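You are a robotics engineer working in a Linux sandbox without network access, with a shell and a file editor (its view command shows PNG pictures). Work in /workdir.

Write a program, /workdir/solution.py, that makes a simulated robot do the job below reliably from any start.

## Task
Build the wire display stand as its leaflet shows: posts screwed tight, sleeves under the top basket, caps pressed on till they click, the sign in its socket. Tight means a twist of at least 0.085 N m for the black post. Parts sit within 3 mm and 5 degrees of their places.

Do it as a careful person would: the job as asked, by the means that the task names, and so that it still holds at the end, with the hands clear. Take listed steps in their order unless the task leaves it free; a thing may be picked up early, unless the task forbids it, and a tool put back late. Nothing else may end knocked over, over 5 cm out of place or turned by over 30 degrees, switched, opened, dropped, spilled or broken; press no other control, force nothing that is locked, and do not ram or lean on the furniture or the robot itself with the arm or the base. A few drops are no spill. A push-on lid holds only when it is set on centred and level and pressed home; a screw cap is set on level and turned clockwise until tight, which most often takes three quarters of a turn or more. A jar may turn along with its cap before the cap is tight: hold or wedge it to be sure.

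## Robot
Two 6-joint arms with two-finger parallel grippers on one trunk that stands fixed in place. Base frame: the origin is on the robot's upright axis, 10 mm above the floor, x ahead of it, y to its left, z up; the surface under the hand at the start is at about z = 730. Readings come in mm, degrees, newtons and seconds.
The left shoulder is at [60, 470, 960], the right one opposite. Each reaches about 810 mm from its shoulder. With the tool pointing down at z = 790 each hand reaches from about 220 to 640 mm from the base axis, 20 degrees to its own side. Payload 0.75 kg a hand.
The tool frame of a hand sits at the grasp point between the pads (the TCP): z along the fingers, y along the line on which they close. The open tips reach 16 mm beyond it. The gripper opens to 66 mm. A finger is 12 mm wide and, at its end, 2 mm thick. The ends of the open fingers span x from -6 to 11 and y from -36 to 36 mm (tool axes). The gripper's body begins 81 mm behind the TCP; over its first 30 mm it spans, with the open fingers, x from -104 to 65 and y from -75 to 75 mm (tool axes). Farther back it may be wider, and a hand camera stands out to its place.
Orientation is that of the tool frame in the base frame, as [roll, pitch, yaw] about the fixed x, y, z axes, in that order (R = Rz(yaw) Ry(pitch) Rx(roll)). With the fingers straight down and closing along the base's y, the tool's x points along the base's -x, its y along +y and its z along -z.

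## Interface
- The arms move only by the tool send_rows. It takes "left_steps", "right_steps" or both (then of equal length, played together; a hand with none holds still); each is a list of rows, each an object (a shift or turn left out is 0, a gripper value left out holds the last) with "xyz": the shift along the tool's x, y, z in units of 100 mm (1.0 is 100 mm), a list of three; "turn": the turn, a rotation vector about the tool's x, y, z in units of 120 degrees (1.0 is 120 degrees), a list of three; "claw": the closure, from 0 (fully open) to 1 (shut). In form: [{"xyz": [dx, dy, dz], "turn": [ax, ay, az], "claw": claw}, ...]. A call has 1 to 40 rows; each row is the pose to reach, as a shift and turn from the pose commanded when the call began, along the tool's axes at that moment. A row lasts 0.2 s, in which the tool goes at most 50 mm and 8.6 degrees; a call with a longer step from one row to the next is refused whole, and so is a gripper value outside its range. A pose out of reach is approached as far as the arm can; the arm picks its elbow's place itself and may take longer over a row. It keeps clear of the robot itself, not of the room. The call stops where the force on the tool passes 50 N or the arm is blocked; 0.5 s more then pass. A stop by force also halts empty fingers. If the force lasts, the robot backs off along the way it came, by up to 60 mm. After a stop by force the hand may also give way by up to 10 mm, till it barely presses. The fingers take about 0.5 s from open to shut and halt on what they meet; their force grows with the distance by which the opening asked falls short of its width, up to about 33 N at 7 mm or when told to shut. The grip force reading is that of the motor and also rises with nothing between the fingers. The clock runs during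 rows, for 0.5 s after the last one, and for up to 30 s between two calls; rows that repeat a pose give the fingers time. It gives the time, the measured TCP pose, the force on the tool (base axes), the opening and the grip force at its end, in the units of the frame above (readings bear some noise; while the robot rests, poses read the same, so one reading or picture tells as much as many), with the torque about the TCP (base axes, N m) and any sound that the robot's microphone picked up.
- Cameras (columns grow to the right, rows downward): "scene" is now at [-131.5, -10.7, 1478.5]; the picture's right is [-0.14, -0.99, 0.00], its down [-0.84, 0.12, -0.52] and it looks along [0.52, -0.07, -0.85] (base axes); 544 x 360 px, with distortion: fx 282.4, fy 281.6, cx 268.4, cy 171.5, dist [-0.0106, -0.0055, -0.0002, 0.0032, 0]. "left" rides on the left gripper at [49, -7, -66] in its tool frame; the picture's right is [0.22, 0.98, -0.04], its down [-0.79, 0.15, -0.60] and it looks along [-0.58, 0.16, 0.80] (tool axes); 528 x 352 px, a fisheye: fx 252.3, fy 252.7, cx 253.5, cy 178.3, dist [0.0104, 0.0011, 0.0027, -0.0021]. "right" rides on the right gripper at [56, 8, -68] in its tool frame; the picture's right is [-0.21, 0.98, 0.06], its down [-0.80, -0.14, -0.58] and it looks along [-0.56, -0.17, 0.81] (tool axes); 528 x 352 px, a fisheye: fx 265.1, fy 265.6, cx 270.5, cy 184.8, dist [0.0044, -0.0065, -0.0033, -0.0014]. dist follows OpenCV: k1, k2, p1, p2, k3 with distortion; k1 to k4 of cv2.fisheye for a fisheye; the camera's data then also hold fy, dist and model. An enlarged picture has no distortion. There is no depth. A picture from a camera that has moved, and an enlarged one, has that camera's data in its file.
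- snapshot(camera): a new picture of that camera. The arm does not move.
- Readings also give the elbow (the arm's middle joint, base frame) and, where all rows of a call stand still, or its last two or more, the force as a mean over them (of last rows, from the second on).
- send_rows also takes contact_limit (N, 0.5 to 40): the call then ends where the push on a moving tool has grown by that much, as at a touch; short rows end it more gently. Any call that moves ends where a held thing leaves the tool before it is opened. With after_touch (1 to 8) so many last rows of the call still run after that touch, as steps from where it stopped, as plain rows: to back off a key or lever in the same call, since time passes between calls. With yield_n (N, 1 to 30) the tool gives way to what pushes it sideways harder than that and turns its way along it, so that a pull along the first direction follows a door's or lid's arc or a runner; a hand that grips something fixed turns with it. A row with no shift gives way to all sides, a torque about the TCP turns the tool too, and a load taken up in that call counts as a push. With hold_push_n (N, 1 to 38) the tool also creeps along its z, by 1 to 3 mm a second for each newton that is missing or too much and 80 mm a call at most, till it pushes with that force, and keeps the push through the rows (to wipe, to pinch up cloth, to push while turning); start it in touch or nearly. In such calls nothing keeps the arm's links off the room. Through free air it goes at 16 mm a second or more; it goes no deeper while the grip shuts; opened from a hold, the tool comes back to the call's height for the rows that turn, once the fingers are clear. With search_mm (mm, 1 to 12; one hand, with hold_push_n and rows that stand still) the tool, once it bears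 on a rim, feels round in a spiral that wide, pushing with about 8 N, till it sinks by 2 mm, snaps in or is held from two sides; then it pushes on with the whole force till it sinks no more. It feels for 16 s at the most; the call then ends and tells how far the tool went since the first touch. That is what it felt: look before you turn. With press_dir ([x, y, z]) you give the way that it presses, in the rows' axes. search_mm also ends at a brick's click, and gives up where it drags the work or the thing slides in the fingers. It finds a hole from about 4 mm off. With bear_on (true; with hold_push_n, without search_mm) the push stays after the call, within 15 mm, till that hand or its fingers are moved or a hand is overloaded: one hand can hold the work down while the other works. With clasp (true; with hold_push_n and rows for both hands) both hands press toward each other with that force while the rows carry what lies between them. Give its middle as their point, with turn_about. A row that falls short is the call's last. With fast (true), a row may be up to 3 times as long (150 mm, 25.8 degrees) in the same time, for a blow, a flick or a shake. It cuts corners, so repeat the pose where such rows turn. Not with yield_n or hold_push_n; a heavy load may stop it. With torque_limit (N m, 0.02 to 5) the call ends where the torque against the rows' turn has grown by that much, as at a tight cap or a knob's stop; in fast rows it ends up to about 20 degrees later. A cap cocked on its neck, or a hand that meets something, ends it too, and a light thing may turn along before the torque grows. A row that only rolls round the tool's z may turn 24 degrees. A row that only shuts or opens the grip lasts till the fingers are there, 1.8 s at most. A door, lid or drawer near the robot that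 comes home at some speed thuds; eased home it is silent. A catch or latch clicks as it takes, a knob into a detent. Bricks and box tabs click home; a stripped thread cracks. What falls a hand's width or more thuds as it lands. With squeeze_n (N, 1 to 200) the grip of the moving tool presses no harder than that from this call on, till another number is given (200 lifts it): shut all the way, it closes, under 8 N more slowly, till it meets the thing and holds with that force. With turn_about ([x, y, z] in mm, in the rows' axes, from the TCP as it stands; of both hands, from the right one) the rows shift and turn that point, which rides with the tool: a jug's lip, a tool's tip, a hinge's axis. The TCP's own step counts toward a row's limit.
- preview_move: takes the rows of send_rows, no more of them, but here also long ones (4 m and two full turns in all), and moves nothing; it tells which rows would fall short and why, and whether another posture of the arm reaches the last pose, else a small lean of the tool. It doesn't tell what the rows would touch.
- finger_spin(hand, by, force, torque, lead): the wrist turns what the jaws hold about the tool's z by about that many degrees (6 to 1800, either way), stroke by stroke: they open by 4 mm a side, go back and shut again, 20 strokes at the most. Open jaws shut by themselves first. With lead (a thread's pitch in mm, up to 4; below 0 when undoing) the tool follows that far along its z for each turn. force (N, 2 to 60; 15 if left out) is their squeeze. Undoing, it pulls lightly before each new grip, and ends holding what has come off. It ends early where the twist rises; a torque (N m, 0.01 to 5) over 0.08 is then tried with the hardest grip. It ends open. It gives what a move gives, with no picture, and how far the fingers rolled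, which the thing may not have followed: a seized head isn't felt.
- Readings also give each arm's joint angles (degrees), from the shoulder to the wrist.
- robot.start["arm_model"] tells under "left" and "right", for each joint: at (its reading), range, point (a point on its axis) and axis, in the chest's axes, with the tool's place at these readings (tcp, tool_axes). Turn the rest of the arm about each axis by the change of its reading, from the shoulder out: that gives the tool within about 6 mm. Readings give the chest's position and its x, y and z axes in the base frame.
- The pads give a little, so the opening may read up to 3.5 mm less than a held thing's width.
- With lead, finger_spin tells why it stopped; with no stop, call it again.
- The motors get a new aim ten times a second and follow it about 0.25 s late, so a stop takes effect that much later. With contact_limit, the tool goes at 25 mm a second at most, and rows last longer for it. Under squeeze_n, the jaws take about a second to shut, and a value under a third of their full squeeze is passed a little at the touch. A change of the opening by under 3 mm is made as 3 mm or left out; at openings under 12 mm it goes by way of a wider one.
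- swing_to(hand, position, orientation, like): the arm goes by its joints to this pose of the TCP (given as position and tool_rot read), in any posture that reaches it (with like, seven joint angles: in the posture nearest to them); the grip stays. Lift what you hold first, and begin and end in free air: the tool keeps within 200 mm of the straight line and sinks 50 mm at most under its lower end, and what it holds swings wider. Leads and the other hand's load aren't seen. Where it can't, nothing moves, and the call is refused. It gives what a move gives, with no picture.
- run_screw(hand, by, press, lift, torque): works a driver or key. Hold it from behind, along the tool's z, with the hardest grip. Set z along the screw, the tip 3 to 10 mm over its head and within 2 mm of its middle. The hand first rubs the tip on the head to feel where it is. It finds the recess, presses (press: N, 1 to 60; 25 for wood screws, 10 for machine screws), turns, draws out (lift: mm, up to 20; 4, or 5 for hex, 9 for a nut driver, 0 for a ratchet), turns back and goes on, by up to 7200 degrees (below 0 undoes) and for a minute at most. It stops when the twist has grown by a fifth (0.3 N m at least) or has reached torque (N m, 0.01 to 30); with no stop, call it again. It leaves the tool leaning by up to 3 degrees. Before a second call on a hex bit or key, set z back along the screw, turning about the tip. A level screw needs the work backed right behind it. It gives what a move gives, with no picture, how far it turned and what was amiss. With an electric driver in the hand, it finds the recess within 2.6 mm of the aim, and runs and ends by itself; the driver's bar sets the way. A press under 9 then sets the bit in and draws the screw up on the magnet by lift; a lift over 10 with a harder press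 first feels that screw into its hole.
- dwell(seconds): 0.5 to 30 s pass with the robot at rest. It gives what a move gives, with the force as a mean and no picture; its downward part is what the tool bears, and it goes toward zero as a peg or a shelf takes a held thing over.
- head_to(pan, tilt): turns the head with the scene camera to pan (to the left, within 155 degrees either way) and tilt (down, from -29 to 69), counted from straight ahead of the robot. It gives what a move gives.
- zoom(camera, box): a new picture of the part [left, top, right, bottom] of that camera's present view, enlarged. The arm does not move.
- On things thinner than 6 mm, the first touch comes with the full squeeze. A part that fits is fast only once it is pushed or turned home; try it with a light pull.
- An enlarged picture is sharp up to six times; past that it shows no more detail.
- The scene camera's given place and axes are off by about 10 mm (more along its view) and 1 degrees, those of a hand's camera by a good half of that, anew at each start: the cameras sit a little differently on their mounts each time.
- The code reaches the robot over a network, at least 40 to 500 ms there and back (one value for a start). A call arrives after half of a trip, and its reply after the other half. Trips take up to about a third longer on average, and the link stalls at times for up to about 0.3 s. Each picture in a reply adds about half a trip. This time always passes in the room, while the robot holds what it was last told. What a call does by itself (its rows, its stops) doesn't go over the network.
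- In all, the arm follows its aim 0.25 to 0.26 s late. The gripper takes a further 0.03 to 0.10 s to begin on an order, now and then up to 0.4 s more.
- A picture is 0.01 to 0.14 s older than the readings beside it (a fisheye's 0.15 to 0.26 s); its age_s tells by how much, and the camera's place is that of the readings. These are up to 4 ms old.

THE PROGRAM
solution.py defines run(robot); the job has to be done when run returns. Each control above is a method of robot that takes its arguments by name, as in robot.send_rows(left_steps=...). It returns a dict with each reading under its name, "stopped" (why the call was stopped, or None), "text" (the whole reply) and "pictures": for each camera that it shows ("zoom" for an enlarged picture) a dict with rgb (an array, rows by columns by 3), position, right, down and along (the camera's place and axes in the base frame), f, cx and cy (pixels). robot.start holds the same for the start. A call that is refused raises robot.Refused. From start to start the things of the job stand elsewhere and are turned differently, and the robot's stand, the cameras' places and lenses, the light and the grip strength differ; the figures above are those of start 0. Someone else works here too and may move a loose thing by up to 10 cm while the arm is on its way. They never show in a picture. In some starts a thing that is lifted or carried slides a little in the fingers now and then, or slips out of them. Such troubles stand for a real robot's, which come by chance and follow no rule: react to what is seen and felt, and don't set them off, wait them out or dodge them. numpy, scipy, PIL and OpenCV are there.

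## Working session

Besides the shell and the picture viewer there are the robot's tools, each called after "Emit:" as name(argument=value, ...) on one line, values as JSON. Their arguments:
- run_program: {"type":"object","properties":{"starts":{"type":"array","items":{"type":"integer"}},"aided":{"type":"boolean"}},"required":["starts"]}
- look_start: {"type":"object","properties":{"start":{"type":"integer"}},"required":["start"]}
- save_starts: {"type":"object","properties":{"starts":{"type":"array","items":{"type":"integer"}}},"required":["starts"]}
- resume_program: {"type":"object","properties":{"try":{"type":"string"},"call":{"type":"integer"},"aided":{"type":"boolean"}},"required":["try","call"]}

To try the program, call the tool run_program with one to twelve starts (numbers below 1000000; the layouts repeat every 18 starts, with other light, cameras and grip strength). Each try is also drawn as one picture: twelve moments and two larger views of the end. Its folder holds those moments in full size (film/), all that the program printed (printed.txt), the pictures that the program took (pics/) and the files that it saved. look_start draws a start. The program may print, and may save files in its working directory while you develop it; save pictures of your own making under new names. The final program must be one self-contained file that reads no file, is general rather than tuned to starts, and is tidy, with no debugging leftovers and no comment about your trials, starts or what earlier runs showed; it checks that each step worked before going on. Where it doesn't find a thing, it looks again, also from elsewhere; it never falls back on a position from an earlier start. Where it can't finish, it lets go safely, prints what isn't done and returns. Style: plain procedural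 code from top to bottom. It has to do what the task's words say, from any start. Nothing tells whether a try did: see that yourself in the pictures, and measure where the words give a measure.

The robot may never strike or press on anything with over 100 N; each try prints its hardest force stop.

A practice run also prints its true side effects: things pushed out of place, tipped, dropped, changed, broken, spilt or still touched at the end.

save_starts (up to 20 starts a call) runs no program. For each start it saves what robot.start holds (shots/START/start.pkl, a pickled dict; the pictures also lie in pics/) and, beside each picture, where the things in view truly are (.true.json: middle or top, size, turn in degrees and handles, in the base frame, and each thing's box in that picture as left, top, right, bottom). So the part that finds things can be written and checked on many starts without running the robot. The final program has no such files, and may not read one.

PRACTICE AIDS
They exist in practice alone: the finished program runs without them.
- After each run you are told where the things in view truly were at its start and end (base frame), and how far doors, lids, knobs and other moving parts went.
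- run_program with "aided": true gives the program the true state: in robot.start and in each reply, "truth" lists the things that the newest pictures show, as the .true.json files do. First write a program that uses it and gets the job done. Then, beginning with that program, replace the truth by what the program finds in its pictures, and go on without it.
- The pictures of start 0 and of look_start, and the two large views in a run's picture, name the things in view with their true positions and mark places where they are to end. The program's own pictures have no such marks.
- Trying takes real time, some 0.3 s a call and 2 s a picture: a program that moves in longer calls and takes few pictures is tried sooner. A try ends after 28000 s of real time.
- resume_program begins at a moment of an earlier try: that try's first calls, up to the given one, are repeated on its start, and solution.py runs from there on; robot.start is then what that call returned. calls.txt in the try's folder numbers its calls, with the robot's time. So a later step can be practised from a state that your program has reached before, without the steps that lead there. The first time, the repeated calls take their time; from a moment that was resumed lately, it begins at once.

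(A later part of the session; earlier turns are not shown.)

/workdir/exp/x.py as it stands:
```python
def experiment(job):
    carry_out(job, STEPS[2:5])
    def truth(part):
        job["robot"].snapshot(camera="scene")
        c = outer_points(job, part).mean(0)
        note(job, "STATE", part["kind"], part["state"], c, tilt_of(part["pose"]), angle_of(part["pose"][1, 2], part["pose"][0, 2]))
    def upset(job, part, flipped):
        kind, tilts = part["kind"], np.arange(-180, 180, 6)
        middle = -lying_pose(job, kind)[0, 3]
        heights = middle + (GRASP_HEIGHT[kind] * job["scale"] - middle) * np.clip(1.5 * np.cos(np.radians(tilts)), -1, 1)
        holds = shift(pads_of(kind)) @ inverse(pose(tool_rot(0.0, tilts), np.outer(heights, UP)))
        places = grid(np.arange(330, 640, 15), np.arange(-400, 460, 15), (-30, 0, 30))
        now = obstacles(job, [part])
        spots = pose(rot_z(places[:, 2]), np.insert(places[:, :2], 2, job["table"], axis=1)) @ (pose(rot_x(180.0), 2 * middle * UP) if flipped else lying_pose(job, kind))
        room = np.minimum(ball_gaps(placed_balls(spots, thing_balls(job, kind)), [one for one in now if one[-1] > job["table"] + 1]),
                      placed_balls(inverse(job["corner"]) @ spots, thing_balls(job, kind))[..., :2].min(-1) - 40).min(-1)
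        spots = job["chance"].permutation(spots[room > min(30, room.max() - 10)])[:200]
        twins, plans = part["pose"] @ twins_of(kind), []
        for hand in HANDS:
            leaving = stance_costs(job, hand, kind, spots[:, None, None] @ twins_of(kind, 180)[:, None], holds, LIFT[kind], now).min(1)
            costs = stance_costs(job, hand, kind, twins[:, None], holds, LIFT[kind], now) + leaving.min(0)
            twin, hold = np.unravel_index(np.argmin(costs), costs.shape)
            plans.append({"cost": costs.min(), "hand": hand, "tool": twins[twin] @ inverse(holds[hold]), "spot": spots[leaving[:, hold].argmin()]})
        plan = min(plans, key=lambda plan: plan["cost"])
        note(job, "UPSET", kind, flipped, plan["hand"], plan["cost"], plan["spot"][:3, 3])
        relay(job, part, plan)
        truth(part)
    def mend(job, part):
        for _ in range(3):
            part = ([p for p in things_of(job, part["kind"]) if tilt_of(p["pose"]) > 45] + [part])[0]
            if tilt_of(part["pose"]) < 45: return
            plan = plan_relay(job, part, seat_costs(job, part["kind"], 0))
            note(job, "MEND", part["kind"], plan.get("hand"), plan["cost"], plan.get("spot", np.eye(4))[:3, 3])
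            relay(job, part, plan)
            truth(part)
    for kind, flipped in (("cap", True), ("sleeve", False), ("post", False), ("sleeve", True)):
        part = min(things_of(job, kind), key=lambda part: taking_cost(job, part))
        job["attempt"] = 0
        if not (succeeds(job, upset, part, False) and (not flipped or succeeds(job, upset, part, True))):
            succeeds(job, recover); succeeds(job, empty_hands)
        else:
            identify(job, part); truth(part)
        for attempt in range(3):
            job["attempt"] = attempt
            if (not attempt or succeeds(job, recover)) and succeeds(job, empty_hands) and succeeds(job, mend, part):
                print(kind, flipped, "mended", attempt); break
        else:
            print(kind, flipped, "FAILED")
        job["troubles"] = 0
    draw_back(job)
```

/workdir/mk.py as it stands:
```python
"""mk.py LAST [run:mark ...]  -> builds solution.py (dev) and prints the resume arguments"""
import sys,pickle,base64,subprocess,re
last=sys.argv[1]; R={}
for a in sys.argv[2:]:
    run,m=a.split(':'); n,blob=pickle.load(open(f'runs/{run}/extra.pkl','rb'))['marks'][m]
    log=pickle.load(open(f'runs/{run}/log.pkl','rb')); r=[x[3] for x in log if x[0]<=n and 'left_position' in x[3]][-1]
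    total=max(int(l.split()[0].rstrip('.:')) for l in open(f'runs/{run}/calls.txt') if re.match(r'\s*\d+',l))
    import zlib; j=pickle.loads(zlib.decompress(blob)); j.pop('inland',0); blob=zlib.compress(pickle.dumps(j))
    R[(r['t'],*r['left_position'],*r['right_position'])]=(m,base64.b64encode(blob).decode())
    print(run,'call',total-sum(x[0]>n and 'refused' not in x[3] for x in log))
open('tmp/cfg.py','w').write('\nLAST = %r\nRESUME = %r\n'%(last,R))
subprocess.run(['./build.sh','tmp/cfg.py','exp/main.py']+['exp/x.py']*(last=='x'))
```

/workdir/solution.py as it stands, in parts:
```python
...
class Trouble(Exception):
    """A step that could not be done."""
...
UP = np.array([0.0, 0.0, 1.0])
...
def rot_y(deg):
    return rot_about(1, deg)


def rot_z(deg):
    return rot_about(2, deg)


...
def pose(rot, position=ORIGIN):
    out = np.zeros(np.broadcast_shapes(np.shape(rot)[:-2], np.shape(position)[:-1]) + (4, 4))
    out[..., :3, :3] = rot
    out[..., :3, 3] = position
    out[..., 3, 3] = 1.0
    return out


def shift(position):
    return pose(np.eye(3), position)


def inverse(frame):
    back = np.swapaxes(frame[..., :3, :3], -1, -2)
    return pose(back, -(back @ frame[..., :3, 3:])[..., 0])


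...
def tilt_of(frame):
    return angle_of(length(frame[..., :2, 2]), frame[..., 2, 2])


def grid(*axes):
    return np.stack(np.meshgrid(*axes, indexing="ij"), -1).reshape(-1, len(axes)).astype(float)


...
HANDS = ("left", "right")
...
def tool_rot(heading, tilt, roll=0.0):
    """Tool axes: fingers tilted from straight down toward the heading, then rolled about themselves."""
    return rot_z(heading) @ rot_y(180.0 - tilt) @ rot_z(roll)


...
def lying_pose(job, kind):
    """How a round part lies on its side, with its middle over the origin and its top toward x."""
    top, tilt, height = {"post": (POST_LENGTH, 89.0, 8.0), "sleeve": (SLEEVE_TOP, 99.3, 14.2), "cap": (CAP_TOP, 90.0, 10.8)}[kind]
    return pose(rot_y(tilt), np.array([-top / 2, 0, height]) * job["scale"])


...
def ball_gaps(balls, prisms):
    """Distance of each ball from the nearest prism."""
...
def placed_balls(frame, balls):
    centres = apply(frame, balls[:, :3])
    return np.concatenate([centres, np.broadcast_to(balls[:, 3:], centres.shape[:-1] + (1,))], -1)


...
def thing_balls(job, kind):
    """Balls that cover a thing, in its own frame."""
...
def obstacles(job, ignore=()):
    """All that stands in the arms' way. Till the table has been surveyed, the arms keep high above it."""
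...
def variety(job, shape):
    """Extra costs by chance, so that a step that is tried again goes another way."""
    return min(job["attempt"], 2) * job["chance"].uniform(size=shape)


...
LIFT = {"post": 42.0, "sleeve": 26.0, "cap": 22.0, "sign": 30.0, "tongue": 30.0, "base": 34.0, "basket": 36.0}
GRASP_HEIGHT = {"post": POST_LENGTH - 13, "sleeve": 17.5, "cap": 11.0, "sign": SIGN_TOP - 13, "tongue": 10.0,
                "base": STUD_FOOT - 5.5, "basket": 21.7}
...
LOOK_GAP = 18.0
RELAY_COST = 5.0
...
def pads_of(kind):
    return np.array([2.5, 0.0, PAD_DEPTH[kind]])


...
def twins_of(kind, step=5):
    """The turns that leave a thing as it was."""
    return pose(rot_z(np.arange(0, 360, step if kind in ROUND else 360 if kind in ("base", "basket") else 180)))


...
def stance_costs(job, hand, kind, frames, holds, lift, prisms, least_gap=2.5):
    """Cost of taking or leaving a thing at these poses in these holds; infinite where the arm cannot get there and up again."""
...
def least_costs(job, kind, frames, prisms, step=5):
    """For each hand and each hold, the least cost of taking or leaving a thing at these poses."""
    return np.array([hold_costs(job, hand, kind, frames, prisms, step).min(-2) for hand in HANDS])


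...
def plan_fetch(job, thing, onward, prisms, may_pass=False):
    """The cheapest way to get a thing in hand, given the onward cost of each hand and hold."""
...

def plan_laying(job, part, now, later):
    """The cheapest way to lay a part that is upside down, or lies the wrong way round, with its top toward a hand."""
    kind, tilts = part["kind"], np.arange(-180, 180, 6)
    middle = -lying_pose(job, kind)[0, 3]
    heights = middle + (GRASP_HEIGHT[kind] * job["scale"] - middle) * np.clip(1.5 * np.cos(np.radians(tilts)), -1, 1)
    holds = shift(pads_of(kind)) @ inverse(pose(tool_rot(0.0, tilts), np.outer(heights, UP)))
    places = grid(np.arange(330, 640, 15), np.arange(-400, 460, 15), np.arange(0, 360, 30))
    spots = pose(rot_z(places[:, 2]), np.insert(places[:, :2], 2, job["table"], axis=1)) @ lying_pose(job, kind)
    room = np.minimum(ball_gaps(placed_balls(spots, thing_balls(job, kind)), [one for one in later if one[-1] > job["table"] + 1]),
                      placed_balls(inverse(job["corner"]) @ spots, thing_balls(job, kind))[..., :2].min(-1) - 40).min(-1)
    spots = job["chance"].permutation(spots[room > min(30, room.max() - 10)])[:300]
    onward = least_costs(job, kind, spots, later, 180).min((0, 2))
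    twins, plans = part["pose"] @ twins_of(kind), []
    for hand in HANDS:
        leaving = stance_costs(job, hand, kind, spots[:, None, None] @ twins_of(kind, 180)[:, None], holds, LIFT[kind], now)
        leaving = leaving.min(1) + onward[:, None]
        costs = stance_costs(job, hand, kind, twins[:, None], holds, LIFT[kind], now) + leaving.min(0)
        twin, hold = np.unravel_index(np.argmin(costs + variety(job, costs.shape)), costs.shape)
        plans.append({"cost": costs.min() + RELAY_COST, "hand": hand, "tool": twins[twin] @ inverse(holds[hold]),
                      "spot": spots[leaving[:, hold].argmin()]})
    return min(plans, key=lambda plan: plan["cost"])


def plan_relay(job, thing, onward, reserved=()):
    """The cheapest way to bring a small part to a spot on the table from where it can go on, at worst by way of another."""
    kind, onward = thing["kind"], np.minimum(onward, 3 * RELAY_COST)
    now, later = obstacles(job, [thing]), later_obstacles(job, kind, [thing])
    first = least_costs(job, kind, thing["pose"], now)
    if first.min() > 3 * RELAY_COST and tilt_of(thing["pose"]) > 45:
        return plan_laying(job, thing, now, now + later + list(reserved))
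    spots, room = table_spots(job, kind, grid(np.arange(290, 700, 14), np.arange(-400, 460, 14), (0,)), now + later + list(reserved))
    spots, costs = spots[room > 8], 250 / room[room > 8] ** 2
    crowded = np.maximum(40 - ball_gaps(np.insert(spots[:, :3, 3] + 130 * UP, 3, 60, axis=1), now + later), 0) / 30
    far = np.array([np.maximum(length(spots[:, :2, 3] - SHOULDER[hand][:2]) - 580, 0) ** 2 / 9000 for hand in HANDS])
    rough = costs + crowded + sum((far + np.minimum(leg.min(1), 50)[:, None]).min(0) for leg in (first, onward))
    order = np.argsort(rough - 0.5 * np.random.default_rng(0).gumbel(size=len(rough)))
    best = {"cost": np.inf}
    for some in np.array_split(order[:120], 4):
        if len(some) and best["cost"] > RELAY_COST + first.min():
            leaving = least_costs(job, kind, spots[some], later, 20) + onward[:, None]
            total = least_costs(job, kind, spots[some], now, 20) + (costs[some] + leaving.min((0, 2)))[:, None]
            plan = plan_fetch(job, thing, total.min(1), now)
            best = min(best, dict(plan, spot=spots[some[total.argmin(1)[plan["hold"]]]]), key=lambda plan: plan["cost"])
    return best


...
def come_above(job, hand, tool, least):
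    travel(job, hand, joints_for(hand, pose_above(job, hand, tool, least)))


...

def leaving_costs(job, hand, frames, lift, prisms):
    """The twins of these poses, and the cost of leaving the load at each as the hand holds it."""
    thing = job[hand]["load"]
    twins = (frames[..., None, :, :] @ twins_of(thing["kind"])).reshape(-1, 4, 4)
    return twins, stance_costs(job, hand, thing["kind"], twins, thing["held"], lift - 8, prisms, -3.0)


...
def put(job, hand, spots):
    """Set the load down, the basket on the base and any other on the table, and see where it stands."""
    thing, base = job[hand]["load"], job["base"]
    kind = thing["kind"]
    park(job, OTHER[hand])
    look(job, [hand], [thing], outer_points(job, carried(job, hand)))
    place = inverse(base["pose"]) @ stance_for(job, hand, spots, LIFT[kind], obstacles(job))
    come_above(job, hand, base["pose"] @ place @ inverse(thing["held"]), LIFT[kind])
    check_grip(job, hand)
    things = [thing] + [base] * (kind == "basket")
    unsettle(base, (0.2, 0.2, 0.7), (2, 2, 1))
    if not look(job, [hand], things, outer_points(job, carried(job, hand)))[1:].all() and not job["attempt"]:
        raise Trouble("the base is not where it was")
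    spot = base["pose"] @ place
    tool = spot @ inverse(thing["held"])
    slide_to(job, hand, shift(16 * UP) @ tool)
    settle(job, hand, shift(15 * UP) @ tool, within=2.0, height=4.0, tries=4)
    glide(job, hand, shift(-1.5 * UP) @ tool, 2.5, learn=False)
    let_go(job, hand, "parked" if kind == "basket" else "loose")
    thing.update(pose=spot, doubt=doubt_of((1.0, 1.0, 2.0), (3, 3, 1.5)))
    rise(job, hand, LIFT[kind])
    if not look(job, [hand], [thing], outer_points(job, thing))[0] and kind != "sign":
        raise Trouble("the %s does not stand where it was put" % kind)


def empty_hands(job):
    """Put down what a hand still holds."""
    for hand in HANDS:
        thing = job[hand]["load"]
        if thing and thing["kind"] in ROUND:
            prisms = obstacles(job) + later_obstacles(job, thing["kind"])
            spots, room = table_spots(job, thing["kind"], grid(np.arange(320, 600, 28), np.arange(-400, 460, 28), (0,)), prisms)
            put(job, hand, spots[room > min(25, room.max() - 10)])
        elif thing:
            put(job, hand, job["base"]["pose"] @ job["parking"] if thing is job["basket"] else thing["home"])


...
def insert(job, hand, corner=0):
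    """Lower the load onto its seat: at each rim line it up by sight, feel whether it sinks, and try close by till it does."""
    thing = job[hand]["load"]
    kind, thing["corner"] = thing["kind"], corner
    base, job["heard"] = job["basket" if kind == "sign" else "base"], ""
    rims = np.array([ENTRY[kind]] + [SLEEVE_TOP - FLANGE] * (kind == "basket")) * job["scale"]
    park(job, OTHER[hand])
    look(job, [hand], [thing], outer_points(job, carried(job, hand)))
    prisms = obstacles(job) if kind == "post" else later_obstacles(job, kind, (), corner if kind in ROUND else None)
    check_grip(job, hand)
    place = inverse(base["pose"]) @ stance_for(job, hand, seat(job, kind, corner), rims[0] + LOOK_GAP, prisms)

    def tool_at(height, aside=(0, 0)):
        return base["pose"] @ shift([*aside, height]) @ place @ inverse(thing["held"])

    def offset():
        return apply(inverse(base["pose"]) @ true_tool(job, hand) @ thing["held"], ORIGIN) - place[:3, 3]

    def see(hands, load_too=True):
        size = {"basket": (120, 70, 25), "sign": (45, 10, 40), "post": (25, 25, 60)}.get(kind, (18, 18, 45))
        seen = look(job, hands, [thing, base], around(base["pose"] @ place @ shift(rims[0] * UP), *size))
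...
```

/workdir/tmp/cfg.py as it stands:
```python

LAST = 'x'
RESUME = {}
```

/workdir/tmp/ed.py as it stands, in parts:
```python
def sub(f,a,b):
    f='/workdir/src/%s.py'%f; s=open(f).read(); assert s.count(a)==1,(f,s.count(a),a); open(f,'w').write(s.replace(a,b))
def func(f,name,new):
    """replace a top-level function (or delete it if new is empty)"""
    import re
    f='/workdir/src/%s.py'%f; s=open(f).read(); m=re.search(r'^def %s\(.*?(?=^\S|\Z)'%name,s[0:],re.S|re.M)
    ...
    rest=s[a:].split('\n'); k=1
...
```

```bash
cd /workdir && for s in 200 201 202 203 204 206; do echo == $s; sed -n '/MARK park/,$p' runs/058_start$s/notes.txt | grep -E 'UPSET|MEND|STATE|TROUBLE|grip|identify|shelf' | cut -c1-170 | grep -v 'sleeve.*inf\|move the sleeve'; done
```

```text
== 200
217 UPSET cap False left 7.25 [398.15 241.05 745.49]
227 grip left cap 19.80 [0.63 0.   0.7 ]
243 STATE cap loose [405.36 243.82 745.41] 89.69 29.79
243 UPSET cap True left 8.05 [405.   275.   750.63]
253 grip left cap 20.50 [-0.15  0.   -1.02]
269 STATE cap loose [406.15 274.03 742.99] 179.87 70.65
276 identify cap [0.76 0.92 0.32 0.38 0.28 0.31 0.27 0.32 0.43 0.29 0.29 0.34 0.38 0.27] [406.1  275.06 751.16] 177.66
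277 STATE cap loose [405.82 274.34 742.99] 179.70 -149.35
277 MEND cap left 12.95 [420.   432.09 745.49]
287 grip left cap 20.20 [ 0.06 -0.    0.09]
304 STATE cap loose [421.97 439.09 745.55] 89.93 89.80
304 MEND cap left 7.59 [374.   -50.   738.82]
314 grip left cap 20.20 [0.04 0.   0.69]
329 STATE cap loose [373.73 -50.69 746.32] 0.17 -148.59
336 shelf base 0.52 [ 2.01 -0.31  0.02  0.05 -0.16 -0.13]
341 shelf basket 0.55 [ 0.45  0.28 -0.53 -0.08 -0.66 -0.02]
352 identify cap [0.9  0.65 0.4  0.38 0.37 0.35 0.33 0.32 0.4  0.44 0.36 0.4  0.37 0.46] [374.46 -51.5  737.61] 0.30
352 UPSET post False left 7.68 [400.78 237.93 742.73]
365 grip left post 14.40 [ 0.14 -0.    1.03]
380 STATE post loose [458.87 284.97 743.65] 89.08 31.12
387 identify post [0.94 0.86] [395.45 246.87 742.87] 88.55
388 STATE post loose [459.14 285.58 744.73] 88.40 30.98
388 MEND post left 6.63 [420.   380.85 742.73]
401 grip left post 14.40 [-1.17  0.    0.14]
415 STATE post loose [422.09 454.85 744.35] 88.65 90.06
415 MEND post left 5.45 [388.   384.   734.82]
424 grip left post 14.40 [1.53 0.   0.55]
437 STATE post loose [387.95 383.49 809.06] 0.20 -126.54
443 shelf base 0.73 [ 0.23 -0.14 -0.01  0.08  0.02 -0.03]
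448 shelf basket 0.64 [ 0.26  0.19 -0.48 -0.09 -0.04  0.07]
456 identify post [0.79] [388.31 383.44 735.73] 0.19
== 201
173 UPSET cap False left 7.15 [353.42 181.2  749.72]
182 grip left cap 19.30 [ 0.47 -0.   -0.41]
198 STATE cap loose [360.09 184.03 750.16] 89.99 29.87
198 UPSET cap True left 7.18 [420.   230.   754.66]
208 grip left cap 19.40 [ 0.49 -0.   -0.38]
221 STATE cap loose [419.48 227.4  747.57] 179.78 -53.10
229 identify cap [0.85 0.92 0.32 0.3  0.36 0.35 0.35 0.35 0.26 0.4  0.34 0.42 0.37 0.35] [417.41 228.13 755.53] 176.80
230 STATE cap loose [420.34 227.84 747.7 ] 175.64 1.87
230 MEND cap left 12.99 [446.2  223.42 749.72]
240 grip left cap 19.10 [-0.51 -0.    0.26]
243 TROUBLE mend > relay > put > stance_for <run_path>.Trouble: the left hand cannot set the cap down as it holds it
252 shelf base 0.73 [-1.3   1.38 -0.91  0.25  0.37  0.07]
257 shelf basket 0.78 [ 1.65 -2.12 -0.57  0.39 -0.09  0.22]
262 TROUBLE empty_hands > put > stance_for <run_path>.Trouble: the left hand cannot set the cap down as it holds it
270 shelf base 0.74 [ 0.    0.08 -0.08  0.08  0.16  0.03]
275 shelf basket 0.83 [-0.2   0.36  0.    0.04 -0.06  0.06]
280 TROUBLE empty_hands > put > stance_for <run_path>.Trouble: the left hand cannot set the cap down as it holds it
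287 shelf base 0.75 [-0.68  0.24 -0.39  0.13 -0.01  0.1 ]
292 shelf basket 0.87 [-0.11  0.87 -0.49 -0.06 -0.17 -0.06]
297 TROUBLE empty_hands > put > stance_for <run_path>.Trouble: the left hand cannot set the cap down as it holds it
298 TROUBLE empty_hands > put > stance_for <run_path>.Trouble: the left hand cannot set the cap down as it holds it
304 shelf base 0.72 [-0.38  0.28 -0.72  0.04  0.08 -0.  ]
309 shelf basket 0.77 [ 2.47 -0.65  0.2   0.11 -0.22  0.06]
314 TROUBLE empty_hands > put > stance_for <run_path>.Trouble: the left hand cannot set the cap down as it holds it
320 shelf base 0.73 [0.62 0.71 0.25 0.12 0.   0.07]
325 shelf basket 0.88 [-1.23  0.11  0.55  0.01  0.    0.1 ]
330 TROUBLE empty_hands > put > stance_for <run_path>.Trouble: the left hand cannot set the cap down as it holds it
330 UPSET post False left 6.20 [403.27 209.36 747.06]
339 grip left post 14.00 [-0.05 -0.   -0.47]
353 STATE post loose [464.4  244.92 749.43] 89.13 29.96
362 identify post [0.93 0.83] [402.2  208.24 744.5 ] 87.84
363 STATE post loose [463.41 244.89 748.03] 88.01 30.08
363 MEND post left 6.17 [332.   272.   739.45]
373 grip left post 13.80 [ 0.36 -0.    0.74]
387 STATE post loose [333.3  271.02 811.16] 0.45 4.05
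393 shelf base 0.63 [ 0.86 -0.34 -0.16 -0.12  0.14 -0.05]
398 shelf basket 0.62 [-0.95  0.49  0.49  0.1  -0.14  0.19]
406 identify post [0.84] [331.6  271.76 739.4 ] 0.26
== 202
177 UPSET cap False right 5.83 [368.39 -66.18 739.92]
191 grip right cap 20.20 [ 0.48 -0.    0.16]
204 STATE cap loose [373.45 -71.89 739.5 ] 89.81 -29.72
204 UPSET cap True right 6.76 [390.   -40.   744.88]
217 grip right cap 19.40 [ 0.41 -0.    1.1 ]
230 STATE cap loose [391.3  -39.12 737.38] 179.36 15.32
237 identify cap [0.75 0.94 0.32 0.31 0.42 0.26 0.29 0.35 0.34 0.33 0.26 0.36 0.34 0.27] [389.86 -38.48 744.5 ] 177.26
238 STATE cap loose [390.84 -39.22 736.24] 178.92 11.04
238 MEND cap left inf [611.18 446.61 739.92]
238 TROUBLE mend > relay <run_path>.Trouble: no hand can move the cap as it has to
247 shelf base 0.65 [ 0.21  0.13 -1.25 -0.08  0.08 -0.03]
252 shelf basket 0.34 [1.43 4.12 1.22 0.22 0.05 0.45]
252 TROUBLE recover <run_path>.Trouble: the basket is nowhere to be seen
258 shelf base 0.64 [ 0.34 -0.14  0.01 -0.08 -0.04  0.09]
263 shelf basket 0.56 [ 1.01 -1.16  0.67 -0.12 -0.01  0.2 ]
274 identify cap [0.76 0.92 0.35 0.35 0.36 0.31 0.32 0.33 0.38 0.26 0.38 0.46 0.34 0.35] [390.45 -37.56 744.36] 177.65
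274 MEND cap left inf [360.   312.37 739.92]
274 TROUBLE mend > relay <run_path>.Trouble: no hand can move the cap as it has to
282 shelf base 0.61 [ 0.99  0.2  -0.53  0.05 -0.    0.15]
287 shelf basket 0.51 [ 1.78 -1.75 -1.02  0.2  -0.43  0.13]
298 identify cap [0.79 0.95 0.34 0.32 0.36 0.34 0.28 0.31 0.4  0.31 0.34 0.36 0.4  0.35] [389.84 -38.49 744.55] 177.19
298 UPSET post False left inf [513.44 215.   737.25]
298 TROUBLE upset > relay <run_path>.Trouble: no hand can move the post as it has to
306 shelf base 0.60 [ 0.15 -0.23 -0.35  0.06  0.01  0.05]
311 shelf basket 0.51 [ 1.46 -0.05 -0.48 -0.04  0.06 -0.07]
322 identify cap [0.79 0.95 0.35 0.26 0.34 0.31 0.32 0.36 0.36 0.32 0.32 0.37 0.43 0.38] [389.94 -38.51 744.44] 177.22
331 shelf base 0.59 [ 0.53  0.34 -0.42  0.08  0.04  0.14]
336 shelf basket 0.51 [ 2.56 -0.74 -0.9  -0.1  -0.18 -0.24]
347 identify cap [0.78 0.95 0.32 0.3  0.34 0.31 0.26 0.35 0.37 0.29 0.3  0.39 0.44 0.34] [389.78 -38.47 744.41] 177.23
== 203
229 UPSET cap False left 8.63 [427.33 305.   752.64]
245 grip left cap 20.20 [-0.8  -0.    0.09]
261 STATE cap loose [434.36 302.16 752.97] 89.71 0.09
261 UPSET cap True left 9.18 [420.   290.   757.62]
275 grip left cap 19.50 [ 1.17 -0.    1.07]
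292 STATE cap loose [420.   290.   750.55] 179.67 114.90
299 identify cap [0.86 0.92 0.45 0.32 0.31 0.37 0.3  0.32 0.36 0.33 0.32 0.34 0.39 0.35] [418.8  289.93 759.11] 176.47
300 STATE cap loose [420.73 289.78 751.36] 176.34 1.55
300 MEND cap left 12.16 [386.16 178.36 752.64]
310 grip left cap 19.80 [ 0.88 -0.    0.06]
325 STATE cap loose [389.46 186.45 753.1 ] 89.89 60.03
325 MEND cap left 11.58 [ 332.   -190.    742.28]
335 grip left cap 19.50 [ 0.01 -0.    0.54]
352 STATE cap loose [ 331.92 -190.41  749.66] 0.07 -8.76
361 shelf base 0.75 [ 0.06  0.45 -0.13 -0.02  0.07  0.03]
366 shelf basket 0.64 [-0.42 -0.09  0.86 -0.35  0.14 -0.15]
374 identify cap [0.96 0.81 0.3  0.23 0.32 0.23 0.21 0.31 0.35 0.22 0.24 0.19 0.26 0.3 ] [ 331.77 -190.55  742.  ] 0.41
374 UPSET post False left 6.01 [372.71 239.04 749.95]
386 grip left post 13.40 [ 1.12  0.   -0.21]
402 STATE post loose [432.78 277.69 752.39] 88.80 29.98
409 identify post [0.94 0.87] [369.54 241.09 751.24] 88.82
410 STATE post loose [431.93 276.87 752.62] 88.59 30.09
410 MEND post left 6.59 [ 374.   -148.    742.28]
420 grip left post 13.80 [0.6  0.   0.74]
438 STATE post loose [ 374.38 -148.52  814.07] 0.05 -96.63
446 shelf base 0.75 [-0.2  -0.28 -0.    0.01 -0.01  0.02]
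451 shelf basket 0.66 [-0.41 -0.32 -0.4  -0.01  0.08 -0.05]
459 identify post [0.81] [ 374.03 -148.08  742.12] 0.14
== 204
274 UPSET cap False left 7.20 [488.46 413.78 741.58]
286 grip left cap 19.80 [-0.4  -0.    0.18]
303 STATE cap loose [496.3  414.09 742.  ] 90.00 -30.00
303 UPSET cap True left inf [420.   185.   746.49]
303 TROUBLE upset > relay <run_path>.Trouble: no hand can move the cap as it has to
311 shelf base 0.66 [ 0.76  0.18  0.93  0.07 -0.24  0.02]
316 shelf basket 0.60 [-0.4  -0.07 -1.04 -0.02 -0.12  0.02]
327 identify cap [0.25 0.24 0.31 0.9  0.9  0.69 0.17 0.34 0.3  0.59 0.59 0.65 0.24 0.36] [488.46 417.88 742.35] 91.50
327 MEND cap left 8.04 [374.   258.   731.39]
338 grip left cap 19.80 [ 0.13  0.   -0.24]
356 STATE cap loose [374.83 257.61 739.25] 0.11 -158.59
362 shelf base 0.66 [ 0.03 -0.23 -0.29  0.05 -0.08  0.05]
367 shelf basket 0.60 [ 0.47 -0.31 -0.15 -0.04 -0.08 -0.05]
375 identify cap [1.   0.67 0.34 0.43 0.3  0.3  0.36 0.33 0.32 0.33 0.4  0.28 0.32 0.31] [374.93 257.22 731.23] 0.34
375 UPSET post False left 6.66 [418.69 445.4  738.94]
386 grip left post 13.40 [-0.55 -0.   -0.15]
401 STATE post loose [479.97 409.87 740.8 ] 89.07 -29.68
411 identify post [0.89 0.8 ] [417.66 444.78 737.11] 87.95
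412 STATE post loose [478.87 409.89 740.33] 87.96 -29.67
412 MEND post left 6.58 [346.   216.   731.39]
422 grip left post 13.80 [-0.34 -0.    1.28]
438 STATE post loose [347.04 213.81 802.82] 0.01 34.63
444 shelf base 0.66 [ 0.09 -0.11 -0.37  0.08 -0.09  0.13]
449 shelf basket 0.58 [ 0.14 -0.56 -0.67  0.06 -0.01 -0.03]
458 identify post [0.92] [347.83 213.77 731.37] 0.05
== 206
306 UPSET cap False left 7.37 [442.36 260.   751.28]
320 grip left cap 19.80 [-0.11 -0.   -0.  ]
336 STATE cap loose [449.35 261.87 752.04] 89.71 -0.18
336 UPSET cap True left 6.80 [450.    65.   756.25]
350 grip left cap 19.50 [-1.15 -0.    0.58]
368 STATE cap loose [451.46  64.49 749.27] 179.58 -11.93
376 identify cap [0.74 0.89 0.31 0.3  0.33 0.3  0.33 0.34 0.28 0.35 0.37 0.32 0.26 0.41] [450.1   64.42 757.36] 176.61
377 STATE cap loose [451.65  64.59 749.33] 178.81 -41.35
377 MEND cap left 13.00 [442.36 260.   751.28]
386 grip left cap 19.50 [-0.82  0.   -0.29]
406 STATE cap loose [450.28 259.35 751.74] 90.16 -0.38
406 MEND cap left 9.80 [ 346.   -190.    740.96]
419 grip left cap 19.50 [-0.39  0.    1.28]
435 STATE cap loose [ 347.28 -189.    748.16] 0.10 169.73
443 shelf base 0.76 [ 1.61  0.42  0.96  0.01 -0.21  0.09]
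448 shelf basket 0.82 [-1.77 -0.44 -1.33 -0.08  0.07 -0.16]
456 identify cap [0.99 0.7  0.31 0.41 0.27 0.25 0.23 0.29 0.23 0.27 0.28 0.27 0.29 0.27] [ 347.55 -190.16  740.16] 0.23
456 UPSET post False left inf [552.95 250.83 748.61]
456 TROUBLE upset > relay <run_path>.Trouble: no hand can move the post as it has to
462 shelf base 0.77 [-0.15  0.25  0.36 -0.03 -0.1   0.05]
467 shelf basket 0.82 [-0.16 -0.51 -0.58 -0.08  0.12 -0.01]
475 identify cap [0.99 0.69 0.3  0.21 0.27 0.23 0.23 0.24 0.26 0.33 0.25 0.29 0.27 0.22] [ 347.56 -190.29  740.21] 0.26
481 shelf base 0.78 [-0.84 -0.27  0.08 -0.08 -0.07  0.06]
486 shelf basket 0.81 [ 0.46  0.14 -0.   -0.04  0.11  0.04]
494 identify cap [0.99 0.7  0.31 0.34 0.28 0.26 0.26 0.27 0.24 0.29 0.26 0.34 0.28 0.28] [ 347.46 -190.33  740.13] 0.26
```

```bash
cd /workdir/tmp && cat > e1.py <<'EOF'
from ed import *
func('plan','plan_laying','''
def lying_spots(job, kind, prisms):
    """Some poses in which a round part lies free on the table."""
    places, balls = grid(np.arange(330, 640, 15), np.arange(-400, 460, 15), np.arange(0, 360, 30)), thing_balls(job, kind)
    spots = pose(rot_z(places[:, 2]), np.insert(places[:, :2], 2, job["table"], axis=1)) @ lying_pose(job, kind)
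    room = np.minimum(ball_gaps(placed_balls(spots, balls), [one for one in prisms if one[-1] > job["table"] + 1]),
                      placed_balls(inverse(job["corner"]) @ spots, balls)[..., :2].min(-1) - 40).min(-1)
    return job["chance"].permutation(spots[room > min(25, room.max() - 10)])[:300]


def with_slack(kind, costs):
    """Costs of leaving a part, by hold, given that a short one may come down a few holds askew and right itself."""
    return ndimage.minimum_filter1d(costs, 1 if kind == "post" else 9)


def plan_laying(job, part, now, later):
    """The cheapest way to lay a part that is upside down, or lies the wrong way round, with its top toward a hand."""
    kind, tilts = part["kind"], np.arange(-180, 180, 4)
    middle = -lying_pose(job, kind)[0, 3]
    heights = middle + (GRASP_HEIGHT[kind] * job["scale"] - middle) * np.clip(1.5 * np.cos(np.radians(tilts)), -1, 1)
    holds = shift(pads_of(kind)) @ inverse(pose(tool_rot(0.0, tilts), np.outer(heights, UP)))
    twins, spots, plans = part["pose"] @ twins_of(kind), lying_spots(job, kind, later), []
    onward = least_costs(job, kind, spots, later, 180).min((0, 2))
    for hand in HANDS:
        leaving = stance_costs(job, hand, kind, spots[:, None, None] @ twins_of(kind, 180)[:, None], holds, LIFT[kind], now)
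        leaving = with_slack(kind, leaving.min(1)) + onward[:, None]
        costs = stance_costs(job, hand, kind, twins[:, None], holds, LIFT[kind], now) + leaving.min(0)
        twin, hold = np.unravel_index(np.argmin(costs + variety(job, costs.shape)), costs.shape)
        plans.append({"cost": costs.min() + RELAY_COST, "hand": hand, "tool": twins[twin] @ inverse(holds[hold]),
                      "spot": spots[leaving[:, hold].argmin()]})
    return min(plans, key=lambda plan: plan["cost"])
''')
sub('plan','''    first = least_costs(job, kind, thing["pose"], now)
    if first.min() > 3 * RELAY_COST and tilt_of(thing["pose"]) > 45:
''','''    first, has_fallen = least_costs(job, kind, thing["pose"], now), tilt_of(thing["pose"]) > 45
    if has_fallen and first.min() > 3 * RELAY_COST:
''')
sub('plan','''            plan = plan_fetch(job, thing, total.min(1), now)
            best = min(best, dict(plan, spot=spots[some[total.argmin(1)[plan["hold"]]]]), key=lambda plan: plan["cost"])
    return best
''','''            total = with_slack(kind, total) if has_fallen else total
            plan = plan_fetch(job, thing, total.min(1), now)
            best = min(best, dict(plan, spot=spots[some[total.argmin(1)[plan["hold"]]]]), key=lambda plan: plan["cost"])
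    if has_fallen and best["cost"] > 6 * RELAY_COST:
        return plan_laying(job, thing, now, now + later + list(reserved))
    return best
''')
sub('plan','''    if has_fallen and first.min() > 3 * RELAY_COST:
        return plan_laying(job, thing, now, now + later + list(reserved))
''','')
func('skills','leaving_costs','''
def leaving_costs(job, hand, frames, lift, prisms, askew=np.eye(4)):
    """The twins of these poses, and the cost of leaving the load at each as the hand holds it."""
    thing = job[hand]["load"]
    twins = (frames[..., None, :, :] @ twins_of(thing["kind"])).reshape(-1, 4, 4)
    return twins, stance_costs(job, hand, thing["kind"], twins, askew @ thing["held"], lift - 8, prisms, -3.0)
''')
func('skills','stance_for','''
def stance_for(job, hand, frames, lift, prisms, tips=(0.0,)):
    """The twin of these poses in which the hand can best leave its load, and the tool's turn if it had better come askew."""
    kind = job[hand]["load"]["kind"]
    turns = pose(rot_y(np.array(tips)), pads_of(kind)) @ shift(-pads_of(kind))
    twins, costs = zip(*[leaving_costs(job, hand, frames, lift, prisms, askew) for askew in turns])
    costs = np.array(costs) + 0.7 * np.sqrt(np.abs(tips))[:, None]
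    if costs.min(initial=np.inf) == np.inf:
        raise Trouble("the %s hand cannot set the %s down as it holds it" % (hand, kind))
    tip, twin = np.unravel_index(np.argmin(costs + variety(job, costs.shape[1])), costs.shape)
    return twins[tip][twin], turns[tip]
''')
sub('skills','''    place = inverse(base["pose"]) @ stance_for(job, hand, spots, LIFT[kind], obstacles(job))
    come_above(job, hand, base["pose"] @ place @ inverse(thing["held"]), LIFT[kind])
''','''    tips = np.arange(-30.0, 31, 10) if kind in ("sleeve", "cap") else (0.0,)
    spot, askew = stance_for(job, hand, spots, LIFT[kind], obstacles(job), tips)
    place = inverse(base["pose"]) @ spot
    come_above(job, hand, spot @ inverse(askew @ thing["held"]), LIFT[kind])
''')
sub('skills','''    tool = spot @ inverse(thing["held"])
''','''    tool = spot @ inverse(askew @ thing["held"])
''')
sub('skills','''rims[0] + LOOK_GAP, prisms)

''','''rims[0] + LOOK_GAP, prisms)[0]

''')
sub('skills','''            put(job, hand, spots[room > min(25, room.max() - 10)])
''','''            by_its_top = thing["held"][2, 2] < -0.4
            put(job, hand, spots[room > min(25, room.max() - 10)] if by_its_top else lying_spots(job, thing["kind"], prisms))
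''')
EOF
python e1.py; cd ..; python - <<'EOF'
s=open('exp/x.py').read()
s=s.replace('holds, LIFT[kind], now).min(1)\n','holds, LIFT[kind], now).min(1)\n            leaving = with_slack(kind, leaving)\n').replace('-180, 180, 6','-180, 180, 4').replace('("post", False), ','').replace('(-30, 0, 30))','(-30, 0, 30) if part["kind"] == "cap" or job.get("second") else (-120, -90, 90, 120, 180))').replace('        job["troubles"] = 0\n','        job["troubles"] = 0; job["second"] = kind == "sleeve"\n').replace('STEPS[2:5]','STEPS[2:7]')
open('exp/x.py','w').write(s)
EOF
grep -n 'stance_for' src/*.py | cut -c1-80; python mk.py x && cd tmp && python names.py ../solution.py | grep -v 'unused local'; python -c "
from scipy import ndimage; import numpy as np
print(ndimage.minimum_filter1d(np.array([[np.inf]*6+[1]+[np.inf]*6]),9), ndimage.minimum_filter1d(np.array([[np.inf]*2+[1]+[np.inf]*2]),1))"
```

```text
src/skills.py:296:def stance_for(job, hand, frames, lift, prisms, tips=(0.0,)):
src/skills.py:315:    spot, askew = stance_for(job, hand, spots, LIFT[kind], obs
src/skills.py:417:    place = inverse(base["pose"]) @ stance_for(job, hand, seat
unused top: ['_', 'fit_part', 'leaflet']
dups ['run', 'take_picture']
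[[inf inf  1.  1.  1.  1.  1.  1.  1.  1.  1. inf inf]] [[inf inf  1. inf inf]]
```

Emit:
run_program(starts=[200,201,202,206], aided=true)

```text
start 200: the program ran to its end; ended at 775 s after 491 calls; force stops 0; side effects: none; picture: runs/059_start200/film.png
truly, at the start (base frame, mm): stand base middle [644.0, 149.0, 769.0], turned -80.0 degrees; top basket middle [458.0, 157.0, 748.0], turned -90.0 degrees; price sign middle [548.0, -42.0, 777.0], turned -78.0 degrees; tapered sleeve middle [324.0, 61.0, 749.0], turned 34.0 degrees; tapered sleeve middle [314.0, -127.0, 749.0], turned -161.0 degrees; tapered sleeve middle [422.0, -174.0, 749.0], turned -42.0 degrees; tapered sleeve middle [530.0, -142.0, 749.0], turned 17.0 degrees; black post middle [511.0, 418.0, 814.0], turned 32.0 degrees; post cap middle [341.0, -87.0, 744.0], turned 177.0 degrees; black post middle [562.0, 401.0, 814.0], turned -151.0 degrees; black post middle [614.0, 384.0, 814.0], turned -13.0 degrees; post cap middle [356.0, -166.0, 744.0], turned -5.0 degrees; black post middle [666.0, 368.0, 814.0], turned 30.0 degrees; post cap middle [665.0, -146.0, 744.0], turned -178.0 degrees; cork parts board middle [469.0, -59.0, 745.0], turned -78.0 degrees; desk lamp middle [535.0, -419.0, 1124.0], turned -123.0 degrees
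truly, at the end (base frame, mm): stand base middle [412.0, 204.0, 769.0], turned -95.0 degrees; top basket middle [394.0, 208.0, 789.0], turned 178.0 degrees; price sign middle [549.0, -41.0, 777.0], turned -78.0 degrees; tapered sleeve middle [324.0, 61.0, 749.0], turned 34.0 degrees; tapered sleeve middle [377.0, 402.0, 749.0], turned -167.0 degrees; black post middle [511.0, 418.0, 814.0], turned 32.0 degrees; black post middle [562.0, 401.0, 814.0], turned -151.0 degrees; post cap middle [399.0, 24.0, 744.0], turned -55.0 degrees; black post middle [614.0, 384.0, 814.0], turned -13.0 degrees; black post middle [666.0, 368.0, 814.0], turned 30.0 degrees; desk lamp middle [535.0, -419.0, 1124.0], turned -123.0 degrees; desk lamp switch middle [571.0, -498.0, 918.0], slid to -0.0 (shut 0.0, open 2.0); post holder middle [588.0, 393.0, 752.0], turned -108.0 degrees; ink pad lid middle [456.0, -704.0, 909.0], turned to -0.0 degrees (shut 0.0, open 175.0); cork parts board middle [470.0, -59.0, 745.0], turned -78.0 degrees; red tray middle [413.0, 656.0, 742.0], turned -119.0 degrees
truly, parts that move: desk lamp switch slides from 0 (shut) to 2 (open) mm: -0 at the start, -0 to -0 on the way, -0 at the end; ink pad lid turns from 0 (shut) to 175 (open) degrees: -0 at the start, -0 to -0 on the way, -0 at the end
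Setback: no hand can move the cap as it has to.
cap True mended 0
sleeve False mended 0
Setback: no hand can move the sleeve as it has to.
sleeve True mended 0
real 708 s, cpu 114 s

start 201: the program ran to its end; ended at 1086 s after 770 calls; force stops 0; side effects: none; picture: runs/059_start201/film.png
truly, at the start (base frame, mm): stand base middle [589.0, 102.0, 770.0], turned 78.0 degrees; top basket middle [398.0, 102.0, 749.0], turned -86.0 degrees; price sign middle [513.0, -143.0, 778.0], turned -97.0 degrees; tapered sleeve middle [617.0, -114.0, 750.0], turned -45.0 degrees; tapered sleeve middle [306.0, -103.0, 750.0], turned -62.0 degrees; tapered sleeve middle [392.0, -217.0, 750.0], turned -173.0 degrees; tapered sleeve middle [590.0, -203.0, 750.0], turned 126.0 degrees; black post middle [405.0, 336.0, 813.0], turned -8.0 degrees; post cap middle [443.0, -166.0, 749.0], turned 122.0 degrees; black post middle [453.0, 356.0, 813.0], turned 26.0 degrees; post cap middle [546.0, -64.0, 745.0], turned 93.0 degrees; black post middle [501.0, 376.0, 813.0], turned -40.0 degrees; post cap middle [417.0, -131.0, 749.0], turned 4.0 degrees; black post middle [550.0, 396.0, 813.0], turned -144.0 degrees; post cap middle [318.0, -195.0, 745.0], turned -94.0 degrees; cork parts board middle [436.0, -134.0, 746.0], turned -97.0 degrees
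truly, at the end (base frame, mm): stand base middle [368.0, 63.0, 770.0], turned 84.0 degrees; top basket middle [368.0, 62.0, 789.0], turned -5.0 degrees; price sign middle [514.0, -141.0, 778.0], turned -97.0 degrees; tapered sleeve middle [617.0, -114.0, 750.0], turned -45.0 degrees; tapered sleeve middle [655.0, 203.0, 750.0], turned -3.0 degrees; tapered sleeve middle [590.0, -203.0, 750.0], turned 126.0 degrees; black post middle [405.0, 336.0, 813.0], turned -8.0 degrees; post cap middle [444.0, -164.0, 749.0], turned 122.0 degrees; black post middle [453.0, 356.0, 813.0], turned 26.0 degrees; post cap middle [562.0, 269.0, 745.0], turned 42.0 degrees; black post middle [501.0, 376.0, 813.0], turned -40.0 degrees; post cap middle [419.0, -129.0, 749.0], turned 4.0 degrees; black post middle [550.0, 396.0, 813.0], turned -144.0 degrees; desk lamp middle [484.0, -443.0, 1126.0], turned -148.0 degrees; desk lamp switch middle [483.0, -529.0, 920.0], slid to -0.0 (shut 0.0, open 2.0); post holder middle [477.0, 366.0, 753.0], turned -67.0 degrees
truly, parts that move: desk lamp switch slides from 0 (shut) to 2 (open) mm: -0 at the start, -0 to -0 on the way, -0 at the end
Setback: the right arm finds no clear way.
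Setback: the right arm finds no clear way.
Setback: the cap does not stand where it was put.
Setback: the cap is not where it was.
Setback: the cap is not where it was.
Setback: the cap does not stand where it was put.
cap True FAILED
sleeve False mended 0
sleeve True mended 0
real 980 s, cpu 166 s

start 202: the program ran to its end; ended at 555 s after 338 calls; force stops 0; side effects: none; picture: runs/059_start202/film.png
truly, at the start (base frame, mm): stand base middle [592.0, 39.0, 763.0], turned -95.0 degrees; top basket middle [394.0, 22.0, 743.0], turned -87.0 degrees; price sign middle [527.0, -217.0, 771.0], turned -93.0 degrees; tapered sleeve middle [388.0, -295.0, 744.0], turned -63.0 degrees; tapered sleeve middle [663.0, -217.0, 744.0], turned -164.0 degrees; tapered sleeve middle [323.0, -246.0, 744.0], turned -85.0 degrees; tapered sleeve middle [466.0, -303.0, 744.0], turned 105.0 degrees; black post middle [438.0, 242.0, 807.0], turned -179.0 degrees; post cap middle [320.0, -297.0, 739.0], turned 75.0 degrees; black post middle [481.0, 273.0, 807.0], turned -145.0 degrees; post cap middle [315.0, -170.0, 739.0], turned -172.0 degrees; black post middle [523.0, 304.0, 807.0], turned -42.0 degrees; post cap middle [623.0, -137.0, 739.0], turned 118.0 degrees; black post middle [566.0, 335.0, 807.0], turned -60.0 degrees; post cap middle [643.0, -278.0, 739.0], turned -109.0 degrees; cork parts board middle [449.0, -214.0, 740.0], turned -93.0 degrees
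truly, at the end (base frame, mm): stand base middle [388.0, 30.0, 763.0], turned -91.0 degrees; top basket middle [377.0, 28.0, 783.0], turned 0.0 degrees; price sign middle [527.0, -217.0, 771.0], turned -93.0 degrees; tapered sleeve middle [388.0, -295.0, 744.0], turned -63.0 degrees; tapered sleeve middle [663.0, -217.0, 744.0], turned -164.0 degrees; tapered sleeve middle [396.0, -188.0, 747.0], turned -77.0 degrees; tapered sleeve middle [466.0, -303.0, 744.0], turned 105.0 degrees; black post middle [438.0, 242.0, 807.0], turned -179.0 degrees; post cap middle [320.0, -297.0, 739.0], turned 75.0 degrees; black post middle [481.0, 273.0, 807.0], turned -145.0 degrees; post cap middle [315.0, -170.0, 739.0], turned -172.0 degrees; black post middle [523.0, 304.0, 807.0], turned -42.0 degrees; post cap middle [623.0, -137.0, 739.0], turned 118.0 degrees; black post middle [566.0, 335.0, 807.0], turned -60.0 degrees; post cap middle [643.0, -278.0, 739.0], turned -109.0 degrees; red tray middle [370.0, 419.0, 737.0], turned -93.0 degrees
truly, parts that move: desk lamp switch slides from 0 (shut) to 2 (open) mm: -0 at the start, -0 to -0 on the way, -0 at the end; ink pad lid turns from 0 (shut) to 175 (open) degrees: -0 at the start, -0 to -0 on the way, -0 at the end
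Setback: no hand can move the cap as it has to.
cap True mended 0
sleeve False mended 0
Setback: no hand can move the sleeve as it has to.
sleeve True mended 0
real 512 s, cpu 88 s

start 206: the program ran to its end; ended at 998 s after 757 calls; force stops 0; side effects: none; picture: runs/059_start206/film.png
truly, at the start (base frame, mm): stand base middle [624.0, -133.0, 774.0], turned -98.0 degrees; top basket middle [451.0, -102.0, 753.0], turned -94.0 degrees; price sign middle [555.0, -322.0, 782.0], turned -98.0 degrees; tapered sleeve middle [342.0, -285.0, 754.0], turned 75.0 degrees; tapered sleeve middle [489.0, -424.0, 754.0], turned 49.0 degrees; tapered sleeve middle [653.0, -294.0, 754.0], turned 147.0 degrees; tapered sleeve middle [643.0, -354.0, 754.0], turned 114.0 degrees; black post middle [444.0, 99.0, 817.0], turned -13.0 degrees; post cap middle [562.0, -371.0, 753.0], turned -111.0 degrees; black post middle [495.0, 86.0, 817.0], turned -84.0 degrees; post cap middle [344.0, -398.0, 749.0], turned -33.0 degrees; black post middle [546.0, 74.0, 817.0], turned -103.0 degrees; post cap middle [348.0, -140.0, 749.0], turned -101.0 degrees; black post middle [597.0, 62.0, 817.0], turned 24.0 degrees; post cap middle [559.0, -432.0, 749.0], turned -43.0 degrees; post holder middle [521.0, 80.0, 757.0], turned -103.0 degrees
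truly, at the end (base frame, mm): stand base middle [430.0, -22.0, 774.0], turned -83.0 degrees; top basket middle [406.0, -24.0, 793.0], turned -170.0 degrees; price sign middle [555.0, -322.0, 782.0], turned -98.0 degrees; tapered sleeve middle [419.0, -314.0, 758.0], turned 108.0 degrees; tapered sleeve middle [489.0, -424.0, 754.0], turned 49.0 degrees; tapered sleeve middle [653.0, -294.0, 754.0], turned 147.0 degrees; tapered sleeve middle [643.0, -354.0, 754.0], turned 114.0 degrees; black post middle [461.0, 163.0, 817.0], turned -31.0 degrees; post cap middle [562.0, -371.0, 753.0], turned -111.0 degrees; black post middle [506.0, 137.0, 817.0], turned -84.0 degrees; post cap middle [433.0, -202.0, 752.0], turned 121.0 degrees; black post middle [551.0, 109.0, 817.0], turned -121.0 degrees; post cap middle [348.0, -140.0, 749.0], turned -101.0 degrees; black post middle [596.0, 81.0, 817.0], turned 6.0 degrees; post cap middle [559.0, -432.0, 749.0], turned -43.0 degrees; red tray middle [447.0, 385.0, 748.0], turned -81.0 degrees
Setback: the cap does not stand where it was put.
Setback: the cap does not stand where it was put.
Setback: the cap is not where it was.
Setback: the cap is not where it was.
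cap True FAILED
sleeve False mended 0
Setback: no hand can move the sleeve as it has to.
sleeve True mended 0
real 948 s, cpu 192 s
```

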